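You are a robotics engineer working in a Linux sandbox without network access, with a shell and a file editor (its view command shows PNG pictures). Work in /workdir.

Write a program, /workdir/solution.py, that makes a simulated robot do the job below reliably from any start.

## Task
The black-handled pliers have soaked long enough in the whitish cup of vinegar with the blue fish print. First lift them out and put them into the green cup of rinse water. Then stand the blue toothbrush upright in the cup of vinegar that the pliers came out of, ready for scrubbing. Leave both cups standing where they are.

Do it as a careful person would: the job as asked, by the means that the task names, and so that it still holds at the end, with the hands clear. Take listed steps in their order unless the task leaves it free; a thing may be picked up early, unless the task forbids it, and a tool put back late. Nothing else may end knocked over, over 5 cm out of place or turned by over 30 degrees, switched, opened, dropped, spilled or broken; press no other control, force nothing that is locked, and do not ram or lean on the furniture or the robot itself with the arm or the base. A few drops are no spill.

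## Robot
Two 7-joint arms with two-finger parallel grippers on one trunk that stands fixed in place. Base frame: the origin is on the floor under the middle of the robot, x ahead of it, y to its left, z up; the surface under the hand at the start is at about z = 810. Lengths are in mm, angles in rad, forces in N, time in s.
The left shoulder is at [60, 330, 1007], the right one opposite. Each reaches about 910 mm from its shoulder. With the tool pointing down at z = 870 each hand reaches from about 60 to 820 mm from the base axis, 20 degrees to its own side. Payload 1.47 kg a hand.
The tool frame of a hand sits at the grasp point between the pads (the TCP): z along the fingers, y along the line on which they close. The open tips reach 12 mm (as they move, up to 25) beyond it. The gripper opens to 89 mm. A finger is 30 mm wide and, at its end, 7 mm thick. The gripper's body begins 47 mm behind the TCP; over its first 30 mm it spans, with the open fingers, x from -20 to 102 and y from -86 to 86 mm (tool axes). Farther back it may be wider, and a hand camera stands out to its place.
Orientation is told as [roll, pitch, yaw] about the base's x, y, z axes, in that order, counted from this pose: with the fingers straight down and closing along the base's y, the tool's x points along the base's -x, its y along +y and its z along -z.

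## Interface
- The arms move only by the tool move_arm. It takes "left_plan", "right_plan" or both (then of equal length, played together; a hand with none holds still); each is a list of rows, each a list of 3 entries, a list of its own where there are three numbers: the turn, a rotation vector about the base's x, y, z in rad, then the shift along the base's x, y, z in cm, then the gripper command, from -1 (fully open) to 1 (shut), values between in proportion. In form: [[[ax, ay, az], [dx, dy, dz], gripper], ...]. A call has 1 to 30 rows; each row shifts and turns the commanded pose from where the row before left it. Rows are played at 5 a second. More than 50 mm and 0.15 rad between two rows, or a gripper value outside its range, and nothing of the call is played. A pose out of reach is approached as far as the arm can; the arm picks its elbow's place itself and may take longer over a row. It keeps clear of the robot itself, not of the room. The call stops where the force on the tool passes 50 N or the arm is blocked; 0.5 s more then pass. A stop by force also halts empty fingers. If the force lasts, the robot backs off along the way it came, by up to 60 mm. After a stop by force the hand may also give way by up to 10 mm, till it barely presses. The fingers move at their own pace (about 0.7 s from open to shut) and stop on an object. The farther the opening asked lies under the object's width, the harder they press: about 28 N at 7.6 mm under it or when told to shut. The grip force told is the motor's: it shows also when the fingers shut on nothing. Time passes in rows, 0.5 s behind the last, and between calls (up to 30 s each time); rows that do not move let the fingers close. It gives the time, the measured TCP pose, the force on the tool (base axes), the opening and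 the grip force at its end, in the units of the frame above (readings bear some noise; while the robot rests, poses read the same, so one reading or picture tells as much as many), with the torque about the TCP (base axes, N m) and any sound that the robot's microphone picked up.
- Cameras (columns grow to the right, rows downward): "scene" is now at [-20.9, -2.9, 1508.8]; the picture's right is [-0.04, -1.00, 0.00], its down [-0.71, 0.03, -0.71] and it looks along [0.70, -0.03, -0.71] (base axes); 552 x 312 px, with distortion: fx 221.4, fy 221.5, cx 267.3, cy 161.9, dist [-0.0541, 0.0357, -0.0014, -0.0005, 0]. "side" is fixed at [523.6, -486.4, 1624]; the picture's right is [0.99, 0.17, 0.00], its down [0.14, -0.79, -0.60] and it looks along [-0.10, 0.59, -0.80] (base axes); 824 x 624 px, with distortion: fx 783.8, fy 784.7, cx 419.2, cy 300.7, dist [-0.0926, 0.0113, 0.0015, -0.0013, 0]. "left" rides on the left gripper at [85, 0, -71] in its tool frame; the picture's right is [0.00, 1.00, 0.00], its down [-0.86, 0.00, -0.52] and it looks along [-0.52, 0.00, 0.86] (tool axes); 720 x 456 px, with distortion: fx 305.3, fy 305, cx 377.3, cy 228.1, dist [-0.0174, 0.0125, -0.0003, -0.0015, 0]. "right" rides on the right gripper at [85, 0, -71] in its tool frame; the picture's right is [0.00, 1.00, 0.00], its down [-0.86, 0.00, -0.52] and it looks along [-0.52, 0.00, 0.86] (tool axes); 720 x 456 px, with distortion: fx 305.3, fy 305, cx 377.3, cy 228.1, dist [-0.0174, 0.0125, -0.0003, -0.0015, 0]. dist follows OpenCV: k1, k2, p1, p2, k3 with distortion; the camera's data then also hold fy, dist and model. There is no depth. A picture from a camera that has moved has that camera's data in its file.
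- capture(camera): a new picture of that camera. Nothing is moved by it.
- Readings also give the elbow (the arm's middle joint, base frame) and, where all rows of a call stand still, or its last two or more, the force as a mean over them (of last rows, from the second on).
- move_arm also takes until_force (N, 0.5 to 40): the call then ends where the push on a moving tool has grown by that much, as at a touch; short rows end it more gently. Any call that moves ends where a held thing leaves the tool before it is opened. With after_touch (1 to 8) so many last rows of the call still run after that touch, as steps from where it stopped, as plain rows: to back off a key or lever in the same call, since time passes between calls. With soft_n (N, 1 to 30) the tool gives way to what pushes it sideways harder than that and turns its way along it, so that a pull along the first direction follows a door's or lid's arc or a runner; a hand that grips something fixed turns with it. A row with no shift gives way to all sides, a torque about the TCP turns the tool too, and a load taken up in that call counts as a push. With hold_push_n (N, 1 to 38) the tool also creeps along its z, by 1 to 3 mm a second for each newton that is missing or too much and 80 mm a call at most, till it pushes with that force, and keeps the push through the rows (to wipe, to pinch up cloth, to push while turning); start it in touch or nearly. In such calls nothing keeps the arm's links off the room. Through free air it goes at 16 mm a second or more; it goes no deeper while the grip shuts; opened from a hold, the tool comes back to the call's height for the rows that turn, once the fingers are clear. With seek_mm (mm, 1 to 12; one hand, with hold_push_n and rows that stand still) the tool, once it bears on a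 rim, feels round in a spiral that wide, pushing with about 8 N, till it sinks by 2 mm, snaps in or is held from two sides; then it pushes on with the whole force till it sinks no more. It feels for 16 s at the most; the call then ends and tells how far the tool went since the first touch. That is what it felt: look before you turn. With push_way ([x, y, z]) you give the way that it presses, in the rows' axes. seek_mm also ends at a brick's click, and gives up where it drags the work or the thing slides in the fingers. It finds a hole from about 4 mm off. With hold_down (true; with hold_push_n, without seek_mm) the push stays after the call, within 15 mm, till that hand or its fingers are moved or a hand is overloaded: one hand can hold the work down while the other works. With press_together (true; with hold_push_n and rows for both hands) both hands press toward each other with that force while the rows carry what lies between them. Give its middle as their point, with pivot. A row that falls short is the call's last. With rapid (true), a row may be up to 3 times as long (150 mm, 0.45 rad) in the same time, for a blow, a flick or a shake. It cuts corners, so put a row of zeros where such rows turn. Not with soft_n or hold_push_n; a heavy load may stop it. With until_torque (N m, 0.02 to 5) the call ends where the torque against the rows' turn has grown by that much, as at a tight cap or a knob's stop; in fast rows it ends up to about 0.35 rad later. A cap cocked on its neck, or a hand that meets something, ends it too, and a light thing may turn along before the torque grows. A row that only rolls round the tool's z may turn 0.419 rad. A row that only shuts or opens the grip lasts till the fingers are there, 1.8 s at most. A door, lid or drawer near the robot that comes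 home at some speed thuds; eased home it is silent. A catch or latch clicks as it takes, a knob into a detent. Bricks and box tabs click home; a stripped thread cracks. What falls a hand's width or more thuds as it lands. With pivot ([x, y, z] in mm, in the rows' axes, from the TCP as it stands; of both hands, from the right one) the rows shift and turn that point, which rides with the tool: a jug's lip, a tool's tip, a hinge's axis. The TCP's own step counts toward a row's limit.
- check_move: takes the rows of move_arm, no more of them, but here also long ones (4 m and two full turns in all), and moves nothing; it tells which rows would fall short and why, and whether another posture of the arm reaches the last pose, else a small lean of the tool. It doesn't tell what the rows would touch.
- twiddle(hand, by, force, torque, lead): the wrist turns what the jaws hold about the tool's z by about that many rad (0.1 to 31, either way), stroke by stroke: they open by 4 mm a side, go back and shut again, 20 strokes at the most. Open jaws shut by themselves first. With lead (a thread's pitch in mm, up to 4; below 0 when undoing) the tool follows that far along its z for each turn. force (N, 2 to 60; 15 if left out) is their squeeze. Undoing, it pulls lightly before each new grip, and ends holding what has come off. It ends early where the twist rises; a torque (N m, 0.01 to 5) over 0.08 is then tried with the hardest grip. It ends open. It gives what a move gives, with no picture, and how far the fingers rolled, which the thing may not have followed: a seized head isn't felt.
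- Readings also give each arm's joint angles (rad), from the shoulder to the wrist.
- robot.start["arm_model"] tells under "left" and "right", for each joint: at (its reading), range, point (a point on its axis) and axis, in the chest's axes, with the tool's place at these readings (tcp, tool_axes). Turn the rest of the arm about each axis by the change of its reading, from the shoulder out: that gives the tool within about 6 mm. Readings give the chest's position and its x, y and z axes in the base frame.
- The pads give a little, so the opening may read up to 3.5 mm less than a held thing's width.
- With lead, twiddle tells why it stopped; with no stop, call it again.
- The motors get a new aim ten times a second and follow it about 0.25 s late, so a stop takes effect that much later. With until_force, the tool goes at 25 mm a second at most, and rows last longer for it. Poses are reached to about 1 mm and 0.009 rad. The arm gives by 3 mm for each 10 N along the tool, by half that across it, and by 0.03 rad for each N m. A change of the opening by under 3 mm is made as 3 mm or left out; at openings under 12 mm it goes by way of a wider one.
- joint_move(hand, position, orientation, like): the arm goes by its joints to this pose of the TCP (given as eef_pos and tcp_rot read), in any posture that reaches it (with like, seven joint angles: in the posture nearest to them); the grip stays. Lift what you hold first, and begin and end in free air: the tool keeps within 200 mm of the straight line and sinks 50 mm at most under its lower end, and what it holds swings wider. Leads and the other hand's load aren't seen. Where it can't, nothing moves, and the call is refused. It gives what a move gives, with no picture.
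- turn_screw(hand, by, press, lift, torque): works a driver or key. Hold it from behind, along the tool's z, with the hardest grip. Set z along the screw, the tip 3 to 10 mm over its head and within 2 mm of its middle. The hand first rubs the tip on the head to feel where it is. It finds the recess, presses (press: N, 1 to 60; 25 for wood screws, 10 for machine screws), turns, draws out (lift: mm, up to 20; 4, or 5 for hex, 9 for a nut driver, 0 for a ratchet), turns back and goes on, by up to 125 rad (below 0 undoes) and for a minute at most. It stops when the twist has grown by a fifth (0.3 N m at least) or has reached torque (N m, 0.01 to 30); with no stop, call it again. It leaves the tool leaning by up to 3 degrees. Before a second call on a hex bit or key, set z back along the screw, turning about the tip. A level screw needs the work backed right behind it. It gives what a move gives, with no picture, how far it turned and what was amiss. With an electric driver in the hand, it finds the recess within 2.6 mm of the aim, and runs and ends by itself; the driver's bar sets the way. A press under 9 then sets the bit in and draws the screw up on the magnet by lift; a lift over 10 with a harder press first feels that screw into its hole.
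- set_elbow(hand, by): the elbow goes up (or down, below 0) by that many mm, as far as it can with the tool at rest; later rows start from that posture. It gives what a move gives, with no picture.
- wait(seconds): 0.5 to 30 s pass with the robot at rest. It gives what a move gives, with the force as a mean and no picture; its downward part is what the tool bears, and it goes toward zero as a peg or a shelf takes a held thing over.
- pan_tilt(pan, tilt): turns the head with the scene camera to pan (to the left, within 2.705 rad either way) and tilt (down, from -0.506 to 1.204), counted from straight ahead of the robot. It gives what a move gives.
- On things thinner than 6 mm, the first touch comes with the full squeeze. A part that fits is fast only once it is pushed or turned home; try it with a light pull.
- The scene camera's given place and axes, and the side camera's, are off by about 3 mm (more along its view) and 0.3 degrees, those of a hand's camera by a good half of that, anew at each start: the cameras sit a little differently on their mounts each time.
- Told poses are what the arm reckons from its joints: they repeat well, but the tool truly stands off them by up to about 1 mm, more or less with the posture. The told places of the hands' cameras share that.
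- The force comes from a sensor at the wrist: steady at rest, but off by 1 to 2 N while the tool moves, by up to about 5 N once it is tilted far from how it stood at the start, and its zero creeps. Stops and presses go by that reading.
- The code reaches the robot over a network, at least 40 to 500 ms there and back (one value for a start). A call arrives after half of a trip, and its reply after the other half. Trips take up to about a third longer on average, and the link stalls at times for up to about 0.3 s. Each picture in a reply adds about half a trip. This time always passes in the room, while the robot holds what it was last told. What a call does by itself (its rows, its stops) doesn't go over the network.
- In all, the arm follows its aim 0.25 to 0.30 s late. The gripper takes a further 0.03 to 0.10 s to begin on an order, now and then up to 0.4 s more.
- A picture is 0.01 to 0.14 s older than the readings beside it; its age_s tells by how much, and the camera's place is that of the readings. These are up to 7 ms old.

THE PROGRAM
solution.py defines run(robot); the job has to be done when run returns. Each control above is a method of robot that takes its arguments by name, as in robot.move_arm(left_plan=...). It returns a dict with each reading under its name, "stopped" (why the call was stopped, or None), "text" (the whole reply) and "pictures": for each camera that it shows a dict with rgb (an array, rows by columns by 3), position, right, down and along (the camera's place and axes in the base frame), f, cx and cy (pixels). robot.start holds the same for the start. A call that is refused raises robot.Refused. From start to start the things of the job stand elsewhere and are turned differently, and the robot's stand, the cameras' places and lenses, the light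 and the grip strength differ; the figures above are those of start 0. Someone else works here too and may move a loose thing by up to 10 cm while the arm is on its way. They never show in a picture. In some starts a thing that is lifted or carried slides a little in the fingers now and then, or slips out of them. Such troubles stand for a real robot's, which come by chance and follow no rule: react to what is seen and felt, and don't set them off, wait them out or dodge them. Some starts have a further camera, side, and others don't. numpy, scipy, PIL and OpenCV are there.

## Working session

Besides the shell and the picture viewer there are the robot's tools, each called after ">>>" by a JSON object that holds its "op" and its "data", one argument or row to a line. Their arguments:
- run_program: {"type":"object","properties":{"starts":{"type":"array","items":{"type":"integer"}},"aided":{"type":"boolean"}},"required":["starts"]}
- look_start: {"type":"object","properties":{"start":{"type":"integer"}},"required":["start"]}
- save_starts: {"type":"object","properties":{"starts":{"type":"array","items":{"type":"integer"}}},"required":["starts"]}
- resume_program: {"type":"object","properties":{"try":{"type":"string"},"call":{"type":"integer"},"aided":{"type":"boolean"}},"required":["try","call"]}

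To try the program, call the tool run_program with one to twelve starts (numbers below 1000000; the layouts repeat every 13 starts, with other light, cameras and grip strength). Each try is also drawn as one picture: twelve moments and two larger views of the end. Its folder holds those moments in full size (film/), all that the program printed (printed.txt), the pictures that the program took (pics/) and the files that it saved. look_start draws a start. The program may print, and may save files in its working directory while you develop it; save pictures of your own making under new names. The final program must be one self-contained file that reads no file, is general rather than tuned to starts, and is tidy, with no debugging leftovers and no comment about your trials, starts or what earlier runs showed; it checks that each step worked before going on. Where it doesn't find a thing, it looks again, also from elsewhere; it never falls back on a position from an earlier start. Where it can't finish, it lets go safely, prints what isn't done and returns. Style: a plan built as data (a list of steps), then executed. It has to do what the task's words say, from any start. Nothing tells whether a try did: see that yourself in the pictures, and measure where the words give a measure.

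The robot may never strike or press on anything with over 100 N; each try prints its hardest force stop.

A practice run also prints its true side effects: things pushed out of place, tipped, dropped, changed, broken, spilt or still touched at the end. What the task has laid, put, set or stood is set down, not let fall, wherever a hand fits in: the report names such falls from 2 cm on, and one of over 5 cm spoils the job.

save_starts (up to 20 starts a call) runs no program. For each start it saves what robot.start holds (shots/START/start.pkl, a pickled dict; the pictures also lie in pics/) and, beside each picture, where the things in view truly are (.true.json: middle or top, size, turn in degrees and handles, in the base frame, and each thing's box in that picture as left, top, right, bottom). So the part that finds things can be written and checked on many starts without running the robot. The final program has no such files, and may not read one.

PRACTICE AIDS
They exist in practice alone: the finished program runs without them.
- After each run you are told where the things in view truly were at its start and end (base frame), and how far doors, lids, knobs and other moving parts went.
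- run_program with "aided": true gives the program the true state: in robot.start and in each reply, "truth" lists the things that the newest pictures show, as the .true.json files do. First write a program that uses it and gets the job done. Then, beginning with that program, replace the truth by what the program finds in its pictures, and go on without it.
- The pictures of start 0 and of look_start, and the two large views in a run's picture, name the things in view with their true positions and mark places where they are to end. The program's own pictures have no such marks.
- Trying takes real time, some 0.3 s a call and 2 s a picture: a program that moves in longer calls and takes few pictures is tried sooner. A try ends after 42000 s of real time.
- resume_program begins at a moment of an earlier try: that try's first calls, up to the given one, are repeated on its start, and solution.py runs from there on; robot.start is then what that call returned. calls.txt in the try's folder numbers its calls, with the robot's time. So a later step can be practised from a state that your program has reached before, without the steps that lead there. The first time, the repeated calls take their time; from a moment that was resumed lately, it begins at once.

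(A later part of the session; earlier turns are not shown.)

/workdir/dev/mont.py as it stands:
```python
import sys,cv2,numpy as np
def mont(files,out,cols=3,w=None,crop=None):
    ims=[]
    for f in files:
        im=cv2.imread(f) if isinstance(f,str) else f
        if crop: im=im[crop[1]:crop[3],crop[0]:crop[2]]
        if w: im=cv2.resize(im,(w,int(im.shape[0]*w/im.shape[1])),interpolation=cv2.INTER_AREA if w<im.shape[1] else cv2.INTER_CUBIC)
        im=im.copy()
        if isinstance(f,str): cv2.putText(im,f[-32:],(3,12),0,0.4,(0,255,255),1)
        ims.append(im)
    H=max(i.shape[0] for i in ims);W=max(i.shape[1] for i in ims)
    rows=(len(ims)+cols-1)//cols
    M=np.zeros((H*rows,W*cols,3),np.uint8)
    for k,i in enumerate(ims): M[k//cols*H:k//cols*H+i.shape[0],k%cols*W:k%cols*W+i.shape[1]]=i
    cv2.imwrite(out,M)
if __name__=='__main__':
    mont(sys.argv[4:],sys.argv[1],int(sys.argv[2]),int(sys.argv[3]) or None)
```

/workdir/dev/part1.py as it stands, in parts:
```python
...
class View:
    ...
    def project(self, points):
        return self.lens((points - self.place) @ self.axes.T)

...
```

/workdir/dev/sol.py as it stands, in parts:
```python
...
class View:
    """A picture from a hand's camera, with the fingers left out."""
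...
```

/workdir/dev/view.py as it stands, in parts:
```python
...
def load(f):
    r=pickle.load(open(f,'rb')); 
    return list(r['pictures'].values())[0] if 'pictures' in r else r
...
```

>>> {"op": "run_program", "data": {
  "starts": [1,2,3,4,5,6],
  "aided": true
}}

```text
start 1: the program ran to its end; ended at 140 s after 79 calls; force stops 0; side effects: pliers was dropped, not set down; picture: runs/012_start1/film.png
truly, at the start (base frame, mm): long-nose pliers middle [741.0, 72.0, 889.0], turned -155.0 degrees; rinse cup middle [492.0, -301.0, 877.0], turned 39.0 degrees; blue toothbrush middle [634.0, 214.0, 818.0], turned -105.0 degrees; soak cup top [730.0, 78.0, 814.0], turned -90.0 degrees
truly, at the end (base frame, mm): long-nose pliers middle [482.0, -317.0, 887.0], turned -35.0 degrees; rinse cup middle [490.0, -307.0, 877.0], turned 70.0 degrees; blue toothbrush middle [763.0, 80.0, 907.0], turned 11.0 degrees; soak cup top [736.0, 78.0, 814.0], turned -88.0 degrees; pliers handle middle [494.0, -294.0, 890.0], turned to -0.0 degrees (shut 0.0, open 42.0)
truly, parts that move: pliers handle turns from 0 (shut) to 42 (open) degrees: -0 at the start, -0 to -0 on the way, -0 at the end
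carry the pliers over the rinse cup: the left arm was stopped: stopped in row 17 (left hand): the held thing left the tool; the commanded pose is now the measured one
The pliers are in the rinse cup and the toothbrush stands in the vinegar cup.

start 2: the program ran to its end; ended at 175 s after 100 calls; force stops 0; side effects: none; picture: runs/012_start2/film.png
truly, at the start (base frame, mm): long-nose pliers middle [641.0, 191.0, 889.0], turned -155.0 degrees; rinse cup middle [464.0, 18.0, 877.0], turned 54.0 degrees; blue toothbrush middle [389.0, 166.0, 818.0], turned -143.0 degrees; pliers handle middle [632.0, 215.0, 893.0], turned to -0.0 degrees (shut 0.0, open 42.0); fish print cup middle [630.0, 197.0, 877.0], turned -90.0 degrees
truly, at the end (base frame, mm): long-nose pliers middle [459.0, -6.0, 888.0], turned 163.0 degrees; rinse cup middle [464.0, 8.0, 877.0], turned 60.0 degrees; blue toothbrush middle [659.0, 198.0, 907.0], turned 4.0 degrees; soak cup top [632.0, 197.0, 814.0], turned -89.0 degrees
truly, parts that move: pliers handle turns from 0 (shut) to 42 (open) degrees: -0 at the start, -0 to -0 on the way, -0 at the end
lower the pliers into the rinse cup: the left arm was stopped: stopped in row 6 (left hand): the held thing left the tool; the commanded pose is now the measured one
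grasp the toothbrush: the toothbrush did not show under the hand
The pliers are in the rinse cup and the toothbrush stands in the vinegar cup.

start 3: the program ran to its end; ended at 110 s after 74 calls; force stops 0; side effects: pliers was dropped, not set down; picture: runs/012_start3/film.png
truly, at the start (base frame, mm): long-nose pliers middle [691.0, 158.0, 889.0], turned -155.0 degrees; rinse cup middle [636.0, -36.0, 877.0], turned 148.0 degrees; blue toothbrush middle [513.0, 250.0, 818.0], turned 7.0 degrees; soak cup top [680.0, 164.0, 814.0], turned -90.0 degrees
truly, at the end (base frame, mm): long-nose pliers middle [650.0, -44.0, 890.0], turned 160.0 degrees; rinse cup middle [638.0, -38.0, 877.0], turned 157.0 degrees; blue toothbrush middle [711.0, 164.0, 907.0], turned 2.0 degrees; soak cup top [684.0, 164.0, 814.0], turned -88.0 degrees
truly, parts that move: pliers handle turns from 0 (shut) to 42 (open) degrees: -0 at the start, -0 to 3.1 on the way, 3 at the end
carry the pliers over the rinse cup: the left arm was stopped: stopped in row 10 (left hand): the held thing left the tool; the commanded pose is now the measured one
The pliers are in the rinse cup and the toothbrush stands in the vinegar cup.

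start 4: the program ran to its end; ended at 62 s after 39 calls; force stops 0; side effects: pliers was dropped, not set down; picture: runs/012_start4/film.png
truly, at the start (base frame, mm): long-nose pliers middle [691.0, 110.0, 889.0], turned -155.0 degrees; rinse cup middle [504.0, 102.0, 877.0], turned -46.0 degrees; blue toothbrush middle [432.0, -109.0, 818.0], turned 110.0 degrees; soak cup top [680.0, 116.0, 814.0], turned -90.0 degrees
truly, at the end (base frame, mm): long-nose pliers middle [453.0, 201.0, 818.0], turned 166.0 degrees; rinse cup middle [495.0, 126.0, 877.0], turned -64.0 degrees; blue toothbrush middle [432.0, -109.0, 818.0], turned 110.0 degrees; soak cup top [682.0, 116.0, 814.0], turned -89.0 degrees; pliers handle middle [464.0, 225.0, 818.0], turned to -0.0 degrees (shut 0.0, open 42.0); fish print cup middle [682.0, 116.0, 877.0], turned -89.0 degrees
truly, parts that move: pliers handle turns from 0 (shut) to 42 (open) degrees: -0 at the start, -0 to -0 on the way, -0 at the end
lower the pliers into the rinse cup: the left arm fell short of its pose
carry the pliers over the rinse cup: the rinse cup is out of reach with the pliers
carry the pliers over the rinse cup: the rinse cup is out of reach with the pliers
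carry the pliers over the rinse cup: the rinse cup is out of reach with the pliers
carry the pliers over the rinse cup: the rinse cup is out of reach with the pliers
carry the pliers over the rinse cup: the rinse cup is out of reach with the pliers
carry the pliers over the rinse cup: the rinse cup is out of reach with the pliers
carry the pliers over the rinse cup: the rinse cup is out of reach with the pliers
Not done: carry the pliers over the rinse cup; lower the pliers into the rinse cup; let go of the pliers; check the pliers in the rinse cup; find the toothbrush; reach over the toothbrush; grasp the toothbrush; lift the toothbrush; carry the toothbrush over the vinegar cup; lower the toothbrush into the vinegar cup; let go of the toothbrush; check the toothbrush in the vinegar cup; take the hands clear

start 5: the program ran to its end; ended at 64 s after 51 calls; force stops 0; side effects: none; picture: runs/012_start5/film.png
truly, at the start (base frame, mm): long-nose pliers middle [715.0, 154.0, 889.0], turned -155.0 degrees; rinse cup middle [782.0, 27.0, 877.0], turned -136.0 degrees; blue toothbrush middle [536.0, 261.0, 818.0], turned -10.0 degrees; soak cup top [704.0, 160.0, 814.0], turned -90.0 degrees
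truly, at the end (base frame, mm): long-nose pliers middle [704.0, 157.0, 886.0], turned 56.0 degrees; rinse cup middle [782.0, 27.0, 877.0], turned -136.0 degrees; blue toothbrush middle [536.0, 261.0, 818.0], turned -10.0 degrees; soak cup top [712.0, 161.0, 814.0], turned -90.0 degrees
truly, parts that move: pliers handle turns from 0 (shut) to 42 (open) degrees: -0 at the start, -0 to 0.1 on the way, 0.1 at the end
grasp the pliers: the pliers did not show under the hand
lift the pliers: the left arm was stopped: stopped in row 4 (left hand): the held thing left the tool; the commanded pose is now the measured one
reach over the pliers: no grasp of the pliers is in reach
reach over the pliers: no grasp of the pliers is in reach
reach over the pliers: no grasp of the pliers is in reach
reach over the pliers: no grasp of the pliers is in reach
reach over the pliers: no grasp of the pliers is in reach
reach over the pliers: no grasp of the pliers is in reach
Not done: reach over the pliers; grasp the pliers; lift the pliers; carry the pliers over the rinse cup; lower the pliers into the rinse cup; let go of the pliers; check the pliers in the rinse cup; find the toothbrush; reach over the toothbrush; grasp the toothbrush; lift the toothbrush; carry the toothbrush over the vinegar cup; lower the toothbrush into the vinegar cup; let go of the toothbrush; check the toothbrush in the vinegar cup; take the hands clear

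start 6: the program ran to its end; ended at 156 s after 91 calls; force stops 0; side effects: none; picture: runs/012_start6/film.png
truly, at the start (base frame, mm): long-nose pliers middle [691.0, 73.0, 889.0], turned -155.0 degrees; rinse cup middle [619.0, -99.0, 877.0], turned -88.0 degrees; blue toothbrush middle [598.0, 238.0, 818.0], turned -107.0 degrees; soak cup top [680.0, 79.0, 814.0], turned -90.0 degrees; pliers handle middle [682.0, 97.0, 893.0], turned to -0.0 degrees (shut 0.0, open 42.0); fish print cup middle [680.0, 79.0, 877.0], turned -90.0 degrees
truly, at the end (base frame, mm): long-nose pliers middle [632.0, -115.0, 893.0], turned 163.0 degrees; rinse cup middle [619.0, -99.0, 877.0], turned -88.0 degrees; blue toothbrush middle [713.0, 84.0, 907.0], turned 11.0 degrees
truly, parts that move: pliers handle turns from 0 (shut) to 42 (open) degrees: -0 at the start, -0 to 0.1 on the way, 0 at the end
lift the pliers: the left arm was stopped: stopped in row 3 (left hand): the held thing left the tool; the commanded pose is now the measured one
The pliers are in the rinse cup and the toothbrush stands in the vinegar cup.
```

```bash
cd /workdir; for s in 1 2 3; do echo "#### $s"; awk '/== take pliers/{p=1} /== find toothbrush/{p=0} p' runs/012_start$s/log.txt | cut -c1-210; done
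```

```text
#### 1
== take pliers
  8 capture left 
    cups W[730.8  77.3]0.92
    find_in_cup foot[709.2  73.  811.9] lean 20 az 19 s0.58
  9 t20.0 l rows 3 [751.5, 87.2, 1004.2] F[-0.8, -0.4, 0.4] w88.8   
  10 capture left 
    cups W[730.8  77.1]0.93
    find_in_cup foot[709.5  75.3 812.7] lean 20 az 17 s0.59
  11 t23.2 l rows 7 [751.2, 87.8, 971.2] F[-0.1, 0.0, 0.3] w88.8   
  12 capture left 
    cups W[731.1  77.6]0.83
    find_in_cup foot[709.3  75.1 813.4] lean 20 az 18 s0.61
  13 t26.9 l rows 8 [750.4, 87.8, 971.9] F[-1.0, -0.3, 0.3] w60.8  long[740,71,888]y-156t69 fish[731,78,877]y-90t0 
  14 t27.9 l rows 1 [750.5, 87.8, 971.9] F[-1.2, -0.3, 0.0] w60.8   
== lift pliers
  15 t29.4 l rows 4 [759.5, 90.2, 995.0] F[-0.5, -0.2, -1.3] w60.4  long[753,75,909]y-154t72 fish[736,78,877]y-88t0 
  16 t32.0 l rows 8 [731.1, 73.0, 1130.5] F[0.1, 0.3, -1.1] w59.6  long[758,72,1045]y18t97 
  17 capture left long[758,72,1044]y18t97
    find_held foot[759.6  89.9 964.1] lean 7 az -142 s0.68
== carry pliers rinse
  19 t37.3 l rows 17 [491.8, -308.2, 1138.9] F[0.3, 0.1, 0.2] w0.0  long[482,-317,887]y-35t115 rins[490,-307,877]y70t0 stopped in row 17 (left hand): the held thing left the tool; the commanded pose is now the 
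!! SETBACK the left arm was stopped: stopped in row 17 (left hand): the held thing left the tool; the commanded pose is now the measured one
== recover
  20 t38.6 l rows 1 [491.7, -308.6, 1138.7] F[0.2, 0.4, -0.2] w24.0   
  21 t39.6 l rows 1 [491.8, -308.5, 1138.8] F[0.1, 0.2, 0.0] w24.0   
== find pliers
  23 t43.3 l rows 13 [653.7, 107.4, 1053.6] F[-0.1, 0.1, 0.0] w24.0   
  24 capture left 
    cups W[735.3  76.8]0.97
    find_in_cup foot[765.3  66.8 812.6] lean 5 az 177 s0.00
  26 t48.8 l rows 16 [259.8, 479.9, 1200.2] F[0.5, -0.2, 0.2] w24.0   
  28 t51.7 r rows 9 [410.1, -305.3, 1053.7] F[-0.4, 0.0, -0.1] w88.8   
  29 capture right 
    cups G[ 489.7 -304.9]0.70
    find_in_cup foot[ 516.3 -316.3  812.7] lean 23 az 155 s0.55
== check_stands pliers rinse
  31 t54.4 r rows 3 [406.7, -310.0, 1054.5] F[-0.4, 0.0, -0.3] w88.8   
  32 capture right 
    cups G[ 489.8 -305.1]0.69
    find_in_cup foot[ 517.1 -316.2  813.1] lean 23 az 155 s0.58
#### 2
== take pliers
  8 capture left 
    cups W[630.2 196.7]0.93
    find_in_cup foot[608.5 193.7 812.9] lean 20 az 18 s0.69
  9 t21.4 l rows 3 [655.6, 208.1, 1000.9] F[0.2, 0.1, 0.6] w88.7   
  10 capture left 
    cups W[630.  196.8]0.92
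    find_in_cup foot[609.4 195.2 813.4] lean 20 az 17 s0.68
  11 t24.8 l rows 7 [654.8, 209.2, 970.7] F[0.3, -0.2, 1.0] w88.7   
  12 capture left 
    cups W[630.2 197. ]0.85
    find_in_cup foot[610.5 193.6 813. ] lean 19 az 19 s0.66
  13 t28.7 l rows 8 [654.9, 209.1, 971.0] F[0.4, -0.4, 0.8] w61.9   
  14 t29.8 l rows 1 [654.9, 209.1, 971.0] F[0.4, -0.4, 0.9] w61.9   
== lift pliers
  15 t31.5 l rows 4 [662.4, 212.2, 994.5] F[-0.4, 0.2, -0.1] w61.9  long[649,194,913]y-155t71 fish[632,197,877]y-89t0 
  16 t34.1 l rows 8 [635.3, 195.0, 1130.5] F[0.2, -0.3, -0.1] w61.2  long[648,192,1045]y105t90 
  17 capture left long[648,192,1045]y106t90
    find_held foot[638.7 208.7 963.7] lean 4 az -67 s0.68
== carry pliers rinse
  19 t38.7 l rows 12 [470.1, 5.4, 1135.4] F[0.2, 0.1, -0.4] w61.2  long[466,-3,1049]y149t83 
   entry 157 -24
== lower pliers rinse
  20 capture left long[466,-3,1049]y148t83
    find_held foot[470.   -5.5 966.2] lean 6 az 94 s0.57
    cups W[629.4 194.9]0.92 G[463.   17.2]0.57
  21 t41.4 l rows 4 [489.4, 17.8, 1137.0] F[0.0, -0.2, -0.4] w61.2  long[474,15,1051]y151t75 
  22 capture left long[474,15,1050]y150t75
    find_held foot[ 483.1   11.1 1004.1] lean 9 az 45 s0.64
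    cups W[629.7 194.9]0.92
  23 capture right long[474,15,1051]y150t75
== watch rinse
  25 t46.7 r rows 12 [298.8, -292.1, 1174.5] F[-0.2, 0.1, 0.0] w88.7   
  26 capture right 
    cups G[465.1  18.5]0.55
  27 t48.8 l rows 3 [478.7, 21.4, 1101.7] F[0.0, 0.0, -0.3] w60.9  long[459,20,1017]y153t72 
  28 capture left long[459,20,1016]y153t72
    find_held foot[ 461.8   13.7 1022.1] lean 24 az 11 s0.43
    cups W[629.3 194.8]0.92
  29 capture right 
    cups G[465.1  18.4]0.52
  30 t52.5 l rows 5 [464.8, 33.8, 1049.2] F[0.1, 0.2, -0.1] w60.9  long[466,24,962]y120t88 
  31 capture left long[466,24,962]y121t88
    find_held foot[478.4   8.2 966.1] lean 14 az 71 s0.26
    cups W[628.9 194.1]0.92 G[463.3  17.6]0.68
  32 t57.1 l rows 13 [463.4, 32.0, 993.4] F[-0.2, -0.9, 0.1] w60.9  long[465,22,906]y120t88 rins[464,19,877]y54t1 
  33 capture left long[465,22,906]y121t88 rins[464,19,877]y55t1
    find_held foot[486.5   5.5 897.3] lean 14 az 102 s0.32
    cups G[464.   19.6]0.76
  34 t60.6 l rows 6 [466.6, 19.0, 953.8] F[1.9, -1.3, 5.9] w9.2  long[454,-20,889]y170t70 rins[463,-5,876]y65t0 stopped in row 6 (left hand): the held thing left the tool; the commanded pose is now the measured
!! SETBACK the left arm was stopped: stopped in row 6 (left hand): the held thing left the tool; the commanded pose is now the measured one
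== recover
  35 t62.2 l rows 1 [466.2, 18.5, 952.6] F[-0.2, -0.2, 1.2] w33.7  long[459,-6,888]y163t65 rins[464,8,877]y60t0 
  36 t64.3 l rows 6 [465.2, 18.9, 1068.5] F[0.2, -0.1, 1.0] w33.7   
== find pliers
  38 t68.0 r rows 12 [259.5, -480.9, 1199.8] F[-0.1, 0.1, -0.2] w88.7   
  40 t70.7 l rows 7 [550.8, 216.6, 1054.3] F[0.0, -0.2, 1.6] w33.7   
  41 capture left 
    cups W[630.3 196.5]0.96
    find_in_cup foot[661.5 190.7 812.6] lean 8 az 167 s0.00
  43 t74.5 l rows 7 [397.9, 69.3, 1053.2] F[-0.2, 0.1, 1.3] w33.7   
  44 capture left 
    cups W[628.3 194.3]0.97 G[463.1   7.3]0.50
    find_in_cup foot[437.1  14.9 811.3] lean 21 az -21 s0.73
== check_stands pliers rinse
  46 t77.4 l rows 3 [399.1, 58.8, 1054.4] F[-0.2, -0.3, 1.2] w33.7   
  47 capture left 
    cups W[628.3 194.3]0.94 G[462.7   7.4]0.53
    find_in_cup foot[435.   13.7 812.3] lean 22 az -19 s0.73
#### 3
== take pliers
  8 capture left 
    cups W[681.1 165.2]0.98
    find_in_cup foot[660.5 163.  812.5] lean 20 az 17 s0.66
  9 t18.6 l rows 2 [705.1, 176.7, 1003.9] F[-1.1, 0.2, 0.2] w88.8   
  10 capture left 
    cups W[680.9 165.3]0.96
    find_in_cup foot[659.6 164.7 813.2] lean 20 az 16 s0.71
  11 t21.5 l rows 7 [705.1, 177.3, 970.9] F[-1.2, 0.4, 0.0] w88.8   
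  12 capture left 
    cups W[680.9 165.3]0.97
    find_in_cup foot[660.5 164.2 813.7] lean 19 az 17 s0.69
  13 t24.6 l rows 8 [705.0, 177.0, 971.6] F[-1.1, 0.4, 0.1] w61.9   
  14 t25.4 l rows 1 [705.0, 177.0, 971.6] F[-1.0, 0.3, 0.2] w61.9   
== lift pliers
  15 t26.9 l rows 4 [712.7, 179.3, 994.5] F[-2.3, -0.2, -1.5] w61.7  long[702,162,910]y-157t74 fish[684,164,877]y-88t0 
  16 t29.4 l rows 8 [686.1, 160.8, 1130.7] F[-1.7, 0.8, -1.6] w61.2  long[704,157,1045]y32t96 
  17 capture left 
    find_held foot[703.3 177.9 965.2] lean 6 az -122 s0.73
== carry pliers rinse
  19 t32.5 l rows 12 [640.4, -27.2, 1134.6] F[-1.2, 0.5, -0.1] w0.0  long[638,-50,891]y116t87 rins[638,-38,877]y157t0 heard: thud stopped in row 10 (left hand): the held thing left the tool; the commanded pose 
!! SETBACK the left arm was stopped: stopped in row 10 (left hand): the held thing left the tool; the commanded pose is now the measured one
== recover
  20 t33.8 l rows 1 [640.1, -27.6, 1134.9] F[-1.3, 0.4, -0.1] w24.0  long[650,-44,890]y160t77 
  21 t34.6 l rows 1 [640.1, -27.6, 1134.8] F[-1.3, 0.4, -0.1] w24.0   
== find pliers
  23 t36.9 l rows 8 [601.3, 187.1, 1054.1] F[-2.0, 0.9, 0.2] w24.0   
  24 capture left 
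    cups W[683.9 164.7]0.96
    find_in_cup foot[714.1 176.4 812.2] lean 8 az 173 s0.00
  26 t40.1 l rows 7 [559.3, 7.0, 1054.1] F[-1.8, 0.8, -0.1] w24.0   
  27 capture left 
    cups G[638.9 -36.7]0.61
    find_in_cup foot[638.6 -25.1 815.6] lean 9 az -23 s0.66
== check_stands pliers rinse
  29 t41.9 l rows 3 [569.7, 7.7, 1054.0] F[-1.5, 0.5, 0.3] w24.0   
  30 capture left 
    cups G[638.6 -36.7]0.61
    find_in_cup foot[637.3 -24.  815.4] lean 10 az -23 s0.68
```

```bash
cd /workdir; for s in 4 5 6; do echo "#### $s"; awk '/== take pliers/{p=1} /== find toothbrush/{p=0} p' runs/012_start$s/log.txt | grep -v "^    cups" | head -62 | cut -c1-200; done
```

```text
#### 4
== take pliers
  8 capture left 
    find_in_cup foot[660.7 114.2 813. ] lean 20 az 17 s0.68
  9 t20.4 l rows 3 [707.3, 128.3, 1002.1] F[-0.1, 0.2, 0.1] w88.8   
  10 capture left 
    find_in_cup foot[661.2 114.2 813. ] lean 19 az 17 s0.71
  11 t23.5 l rows 7 [705.1, 128.1, 970.7] F[-0.2, -0.2, 0.1] w88.8   
  12 capture left 
    find_in_cup foot[660.4 113.8 813.1] lean 19 az 17 s0.66
  13 t27.0 l rows 8 [705.4, 127.6, 971.3] F[0.1, -0.3, 0.3] w61.4   
  14 t28.0 l rows 1 [705.4, 127.6, 971.3] F[0.1, -0.3, 0.4] w61.4   
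== lift pliers
  15 t29.6 l rows 4 [712.8, 131.0, 994.0] F[-0.3, 0.4, -1.1] w61.4  long[699,114,911]y-156t71 fish[682,116,877]y-89t0 
  16 t32.1 l rows 8 [687.5, 112.1, 1132.2] F[-0.4, 0.3, -0.5] w61.4  long[696,105,1047]y-157t87 
  17 capture left 
    find_held foot[686.8 119.9 964. ] lean 3 az -35 s0.64
== carry pliers rinse
  19 t35.6 l rows 8 [513.0, 89.3, 1136.2] F[-0.3, 0.0, -1.2] w61.4  long[508,81,1050]y164t82 
   entry 168 -26
== lower pliers rinse
  20 capture left long[508,81,1050]y164t83
    find_held foot[518.6  87.1 974.3] lean 4 az 136 s0.60
  21 t38.0 l rows 4 [528.6, 97.8, 1129.5] F[-0.2, 0.0, -1.1] w61.4  long[510,92,1045]y167t74 
  22 capture left long[510,91,1045]y167t74
    find_held foot[523.8  91.8 996.5] lean 7 az 63 s0.62
  23 t40.2 l rows 3 [521.9, 105.4, 1101.3] F[-0.5, 0.0, -1.0] w61.0  long[501,100,1017]y166t72 
  24 capture left long[500,100,1017]y166t72
    find_held foot[ 511.2   95.7 1010.7] lean 20 az 25 s0.57
  25 t42.8 l rows 4 [501.6, 113.8, 1059.0] F[-0.4, 0.2, -0.8] w61.0  long[495,106,972]y163t83 
  26 capture left long[495,106,973]y163t83
    find_held foot[506.   99.6 979.1] lean 15 az 46 s0.34
  27 t47.0 l rows 13 [502.5, 113.7, 1004.9] F[-0.2, -0.1, -1.0] w61.0  long[497,106,918]y160t83 
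  28 capture left 
    find_held foot[518.6  95.1 910. ] lean 12 az 79 s0.32
  29 t49.8 l rows 6 [510.9, 95.8, 963.1] F[5.5, 0.8, 25.4] w64.0  long[504,92,890]y147t75 
!! SETBACK the left arm fell short of its pose
== recover
  30 t51.6 l rows 5 [503.0, 98.0, 1040.7] F[0.1, 0.1, -1.3] w64.0  long[498,96,967]y141t76 
!! SETBACK the left arm fell short of its pose
== carry pliers rinse
!! SETBACK the rinse cup is out of reach with the pliers
== recover
  31 t52.8 l rows 2 [502.8, 98.5, 1062.2] F[-0.2, 0.1, -1.0] w64.0  long[498,95,988]y144t76 
== carry pliers rinse
!! SETBACK the rinse cup is out of reach with the pliers
== recover
  32 t53.8 l rows 1 [502.9, 98.5, 1062.7] F[0.0, -0.1, -0.9] w64.0  long[498,95,989]y144t76 
== carry pliers rinse
!! SETBACK the rinse cup is out of reach with the pliers
== recover
  33 t54.8 l rows 1 [502.9, 98.5, 1062.6] F[0.0, 0.0, -0.9] w64.0   
== carry pliers rinse
!! SETBACK the rinse cup is out of reach with the pliers
== recover
  34 t55.9 l rows 1 [502.9, 98.5, 1062.6] F[0.1, 0.0, -0.9] w64.0  long[498,95,989]y144t77 
== carry pliers rinse
!! SETBACK the rinse cup is out of reach with the pliers
== recover
  35 t56.9 l rows 1 [502.8, 98.1, 1063.6] F[-0.3, 0.0, -1.0] w64.0  long[498,95,989]y143t76 
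== carry pliers rinse
!! SETBACK the rinse cup is out of reach with the pliers
== recover
#### 5
== take pliers
  8 capture left 
    find_in_cup foot[674.7 151.7 812. ] lean 12 az 13 s0.24
!! SETBACK the pliers did not show under the hand
== recover
  9 t19.1 l rows 2 [722.6, 170.8, 1056.8] F[-0.4, -0.3, -1.0] w88.8   
== find pliers
  11 t21.6 l rows 8 [606.5, 178.3, 1053.9] F[-0.3, -0.6, -0.2] w88.8   
  12 capture left 
    find_in_cup foot[685.1 155.5 813. ] lean 20 az 22 s0.73
== approach pliers rinse
  14 t24.8 l rows 8 [724.5, 171.8, 1033.6] F[-0.3, -0.4, -0.6] w88.8   
   grasp left 204 -38 141.0
== take pliers
  15 capture left 
    find_in_cup foot[683.6 157.2 812.9] lean 20 az 19 s0.58
  16 t26.9 l rows 3 [724.5, 170.5, 1003.2] F[-0.3, -0.5, -1.1] w88.8   
  17 capture left 
    find_in_cup foot[683.  157.4 812.6] lean 20 az 19 s0.60
  18 t29.8 l rows 7 [724.9, 171.1, 970.8] F[-0.4, -0.6, -1.1] w88.8   
  19 capture left 
    find_in_cup foot[682.7 158.3 813.7] lean 20 az 18 s0.61
  20 t33.5 l rows 8 [724.9, 171.2, 971.0] F[-1.6, -0.8, -1.1] w59.2  long[711,152,887]y-155t64 fish[706,160,878]y-90t1 
  21 t34.4 l rows 1 [724.8, 171.1, 971.0] F[-1.6, -0.9, -1.3] w59.2   
== lift pliers
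  22 t36.0 l rows 4 [732.9, 173.6, 995.3] F[-1.5, -0.6, -1.7] w58.8  long[727,159,907]y-157t71 fish[709,161,878]y-90t2 
  23 t37.5 l rows 8 [719.8, 166.5, 1053.9] F[-0.7, -0.5, -1.1] w0.0  long[704,157,886]y56t107 fish[712,161,877]y-90t0 stopped in row 4 (left hand): the held thing left the tool; the commanded pose is 
!! SETBACK the left arm was stopped: stopped in row 4 (left hand): the held thing left the tool; the commanded pose is now the measured one
== recover
  24 t38.6 l rows 1 [720.0, 166.5, 1054.0] F[-0.6, -0.7, -1.1] w23.9   
  25 t39.5 l rows 1 [719.9, 166.3, 1066.2] F[-0.6, -0.7, -1.3] w23.9   
== find pliers
  27 t42.1 l rows 8 [623.7, 182.3, 1054.5] F[-0.6, -0.2, -0.3] w23.9   
  28 capture left 
    find_in_cup foot[715.7 185.3 812.8] lean 18 az -129 s0.67
== approach pliers rinse
!! SETBACK no grasp of the pliers is in reach
== recover
  29 t43.9 l rows 1 [623.8, 182.0, 1067.6] F[-0.2, 0.0, -0.2] w23.9   
== find pliers
  31 t45.4 l rows 3 [635.4, 203.5, 1054.3] F[-0.3, -0.2, -0.1] w23.9   
  32 capture left 
    find_in_cup foot[715.4 187.4 813.2] lean 19 az -127 s0.71
== approach pliers rinse
!! SETBACK no grasp of the pliers is in reach
== recover
  33 t47.1 l rows 1 [635.5, 203.0, 1067.5] F[-0.2, -0.2, 0.0] w23.9   
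== find pliers
  35 t48.6 l rows 3 [634.7, 205.2, 1054.1] F[-0.4, -0.3, -0.2] w23.9   
  36 capture left 
    find_in_cup foot[715.7 188.1 813.5] lean 19 az -127 s0.70
== approach pliers rinse
!! SETBACK no grasp of the pliers is in reach
== recover
  37 t50.4 l rows 1 [634.3, 205.0, 1066.7] F[-0.4, -0.2, -0.3] w23.9   
== find pliers
  39 t51.9 l rows 3 [635.4, 205.7, 1054.5] F[-0.4, -0.1, -0.2] w23.9   
  40 capture left 
    find_in_cup foot[716.  186.6 813.4] lean 18 az -128 s0.70
== approach pliers rinse
!! SETBACK no grasp of the pliers is in reach
== recover
#### 6
== take pliers
  8 capture left 
    find_in_cup foot[659.4  77.4 810.9] lean 20 az 16 s0.55
  9 t20.2 l rows 3 [704.2, 89.2, 1003.1] F[0.4, 0.0, 0.0] w88.8   
  10 capture left 
    find_in_cup foot[659.4  76.3 812.3] lean 20 az 18 s0.66
  11 t23.1 l rows 7 [703.4, 90.0, 971.7] F[0.5, -0.4, 0.4] w88.8   
  12 capture left 
    find_in_cup foot[659.6  77.9 812.9] lean 20 az 16 s0.70
  13 t26.7 l rows 8 [703.1, 90.0, 971.7] F[0.4, -0.1, 0.5] w61.5   
  14 t27.7 l rows 1 [703.1, 90.0, 971.7] F[0.3, -0.3, 0.5] w61.5   
== lift pliers
  15 t29.3 l rows 4 [710.9, 92.9, 994.8] F[-0.6, 0.1, -1.0] w61.2  long[703,79,909]y-160t74 fish[685,80,877]y-89t0 
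  16 t30.7 l rows 8 [703.9, 87.8, 1036.0] F[0.6, 0.0, 0.1] w0.0  long[703,76,892]y-149t78 stopped in row 3 (left hand): the held thing left the tool; the commanded pose is now the measured one
!! SETBACK the left arm was stopped: stopped in row 3 (left hand): the held thing left the tool; the commanded pose is now the measured one
== recover
  17 t31.8 l rows 1 [703.8, 87.5, 1035.9] F[0.6, 0.1, 0.0] w24.0   
  18 t33.0 l rows 2 [703.8, 87.9, 1067.8] F[0.7, -0.2, 0.0] w24.0   
== find pliers
  20 t36.0 l rows 10 [604.2, 110.0, 1053.8] F[-0.2, -0.2, 0.0] w24.0   
  21 capture left 
    find_in_cup foot[686.5  77.  812.4] lean 11 az 32 s0.67
== approach pliers rinse
  22 t38.5 l rows 1 [604.5, 110.1, 1053.8] F[-0.1, 0.0, 0.1] w88.8   
  24 t41.6 l rows 10 [702.1, 88.6, 1032.2] F[0.3, -0.2, 0.2] w88.8   
   grasp left 204 -38 141.0
== take pliers
  25 capture left 
    find_in_cup foot[682.1  83.2 811.8] lean 12 az 18 s0.60
  26 t43.9 l rows 3 [703.7, 89.0, 1004.5] F[0.3, -0.1, 0.2] w88.8   
  27 capture left 
    find_in_cup foot[682.2  82.7 812. ] lean 12 az 19 s0.62
  28 t46.9 l rows 7 [703.2, 90.2, 972.4] F[0.4, -0.1, 0.2] w88.8   
  29 capture left 
    find_in_cup foot[682.   83.3 813. ] lean 12 az 17 s0.65
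  30 t50.5 l rows 8 [702.9, 89.7, 973.3] F[-0.4, 0.2, 2.3] w62.4  long[703,76,892]y-147t78 fish[686,80,877]y-90t0 
  31 t51.5 l rows 1 [702.9, 89.7, 973.2] F[-0.5, 0.2, 2.6] w62.4   
== lift pliers
  32 t53.0 l rows 4 [708.2, 91.6, 996.5] F[-0.6, 0.0, -0.7] w61.2  long[708,80,914]y-156t77 fish[687,80,877]y-89t1 
  33 t55.4 l rows 8 [686.6, 76.9, 1127.6] F[0.2, -0.4, -1.3] w61.2  long[703,73,1044]y78t90 fish[686,80,877]y-89t0 
  34 capture left long[703,73,1044]y75t90
    find_held foot[695.6  88.6 960.3] lean 3 az -66 s0.69
== carry pliers rinse
  36 t59.2 l rows 10 [620.3, -108.6, 1136.5] F[-0.2, -0.6, -1.3] w60.9  long[620,-119,1052]y156t84 
   entry 157 -39
== lower pliers rinse
  37 capture left long[620,-119,1053]y156t84
    find_held foot[617.4 -99.1 966.4] lean 7 az -47 s0.71
  38 t63.2 l rows 13 [624.1, -109.5, 1083.7] F[0.1, -0.3, -1.8] w60.9  long[623,-119,999]y155t83 
  39 capture left long[623,-120,999]y155t83
    find_held foot[620.4 -98.2 915.4] lean 8 az -49 s0.71
  40 t65.9 l rows 6 [629.4, -104.5, 1017.7] F[-0.2, 0.1, -1.5] w60.9  long[628,-114,933]y155t83 
  41 t68.1 l rows 7 [630.4, -105.0, 992.7] F[0.3, 0.0, -1.1] w60.9  long[630,-116,908]y158t83 
  42 t72.6 l rows 19 [630.4, -105.2, 977.3] F[0.3, 0.0, 0.4] w60.9  long[629,-115,893]y154t83 stopped in row 19 (left hand): the force on the tool changed by as much as was asked; the commanded pose n
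== release pliers
  43 t74.1 l rows 3 [630.3, -105.2, 977.1] F[0.1, -0.1, -0.1] w80.4  long[632,-115,893]y163t81 
  44 t76.1 l rows 6 [612.8, -97.5, 1060.6] F[0.1, -0.2, -0.2] w80.4   
== check_stands pliers rinse
  46 t78.1 l rows 5 [553.7, -49.4, 1054.1] F[0.1, -0.1, -0.3] w80.4   
  47 capture left 
    find_in_cup foot[ 634.6 -102.   812.6] lean 3 az -38 s0.71
```

```bash
cd /workdir/dev; cat > runpic.py <<'E'
import pickle,glob,re,numpy as np,cv2
import sol as S
def caps(run):
    """call number -> picture dict with rgb"""
    pk=sorted(glob.glob(f'../runs/{run}/c[0-9]*_*.pkl')); pn=[f for f in sorted(glob.glob(f'../runs/{run}/pics/*.png')) if '/000_' not in f]
    out={}
    for a,b in zip(pk,pn):
        p=pickle.load(open(a,'rb')); p['rgb']=cv2.imread(b)[...,::-1].copy(); p['side']=a.split('_')[-1][:-4]
        out[int(re.search(r'c(\d+)_',a.split('/')[-1]).group(1))]=p
    return out
def show(p,cue='black',w=480):
    v=S.View(p,p['opening']); im=np.ascontiguousarray(p['rgb'][...,::-1]).copy()
    c=(v.cues[cue]*255).astype(np.uint8); c=np.dstack([c,c,c]); c[v.free==0]=(0,0,120)
    return im,c
E
python3 - <<'E'
from runpic import *
from mont import mont
c=caps('012_start2'); ims=[]
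for n in (17,20,22): ims+=show(c[n])
mont(ims,'/tmp/a.png',2,640)
E
```

```text
(no output)
```

View /tmp/a.png

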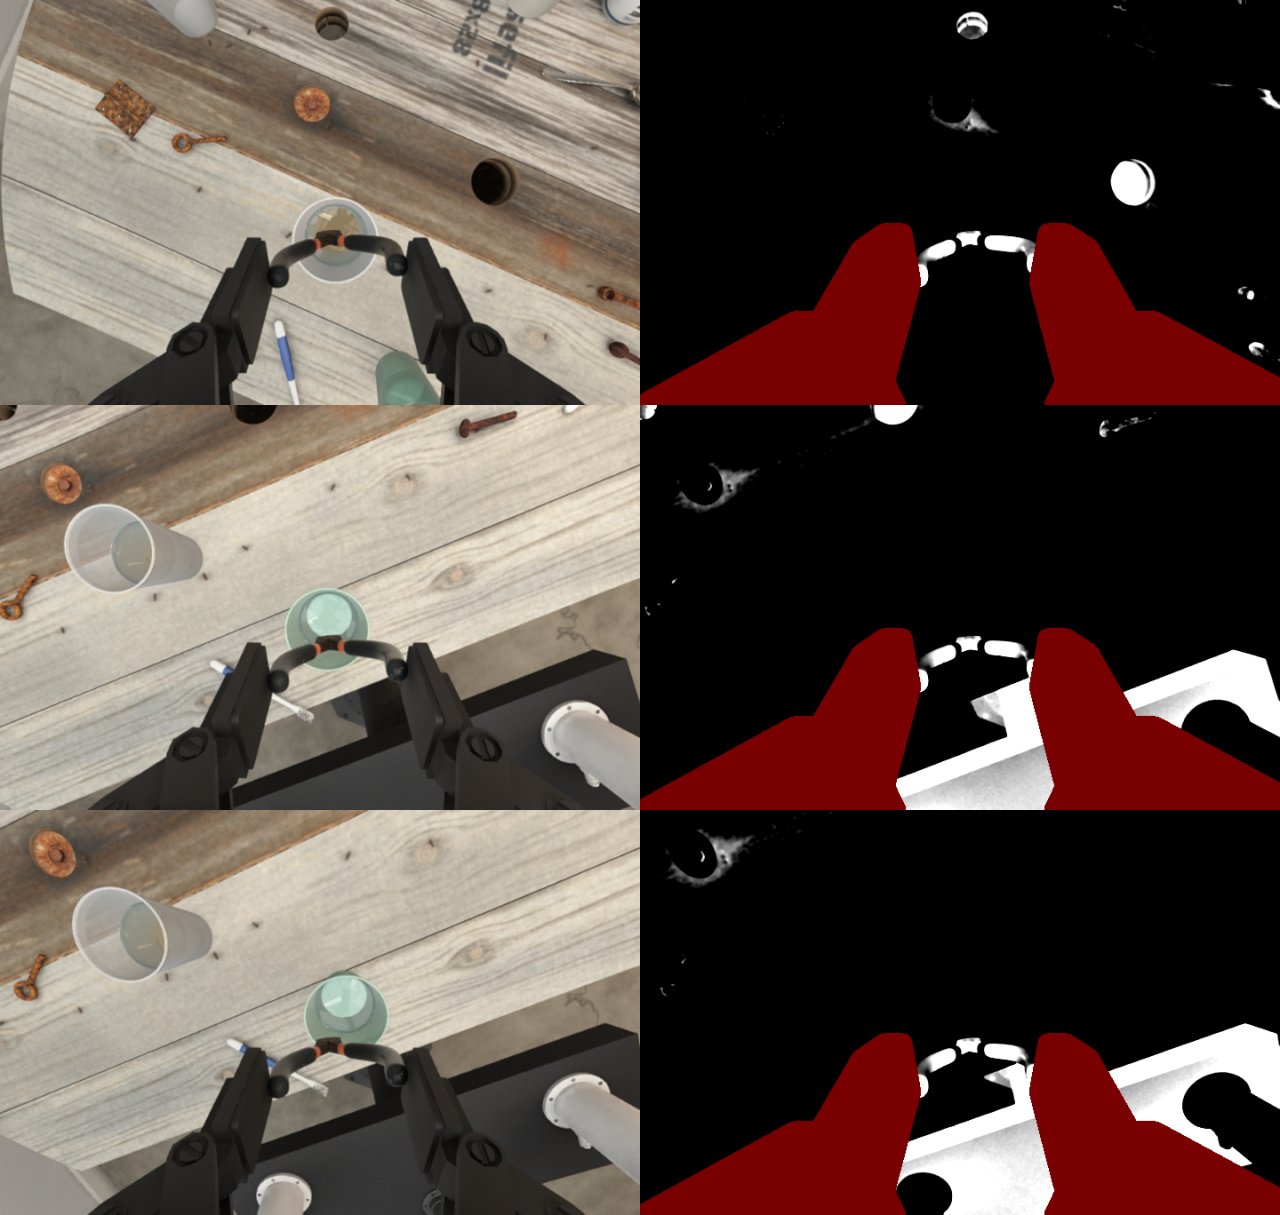

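```bash
cd /workdir/dev; python3 - <<'E'
from runpic import *
from mont import mont
ims=[]
for run,ns in (('012_start2',(5,12,17,20,31)),('012_start1',(12,17,29)),('012_start3',(17,)),('012_start4',(17,22)),('012_start6',(39,))):
  c=caps(run)
  for n in ns:
    p=c[n]; v=S.View(p,p['opening']); r,g,b=np.moveaxis(v.rgb,2,0); t=r+g+b+.15
    cue=(r-2*g+b)/t+ (r-g)/t
    t0=[x for x in p['truth'] if x['name']=='long-nose pliers']
    u=v.project(np.array(t0[0]['centre'])) if t0 else (377,270)
    M=np.array([[2,0,120-2*u[0]],[0,2,120-2*u[1]]],float)
    a=cv2.warpAffine(np.ascontiguousarray(p['rgb'][...,::-1]),M,(240,240)); k=cv2.warpAffine(cue,M,(240,240))
    print(run,n,round(float(k.max()),2),round(float(np.percentile(cue,99.5)),2))
    k=(np.clip(k/0.4,0,1)*255).astype(np.uint8)
    ims+=[a,np.dstack([k]*3)]
mont(ims,'/tmp/a.png',6)
E
```

```text
012_start2 5 0.25 0.22
012_start2 12 0.22 0.22
012_start2 17 0.39 0.2
012_start2 20 0.39 0.2
012_start2 31 0.4 0.09
012_start1 12 0.23 0.2
012_start1 17 0.4 0.24
012_start1 29 0.34 0.15
012_start3 17 0.39 0.19
012_start4 17 0.39 0.24
012_start4 22 0.39 0.09
012_start6 39 0.41 0.24
```

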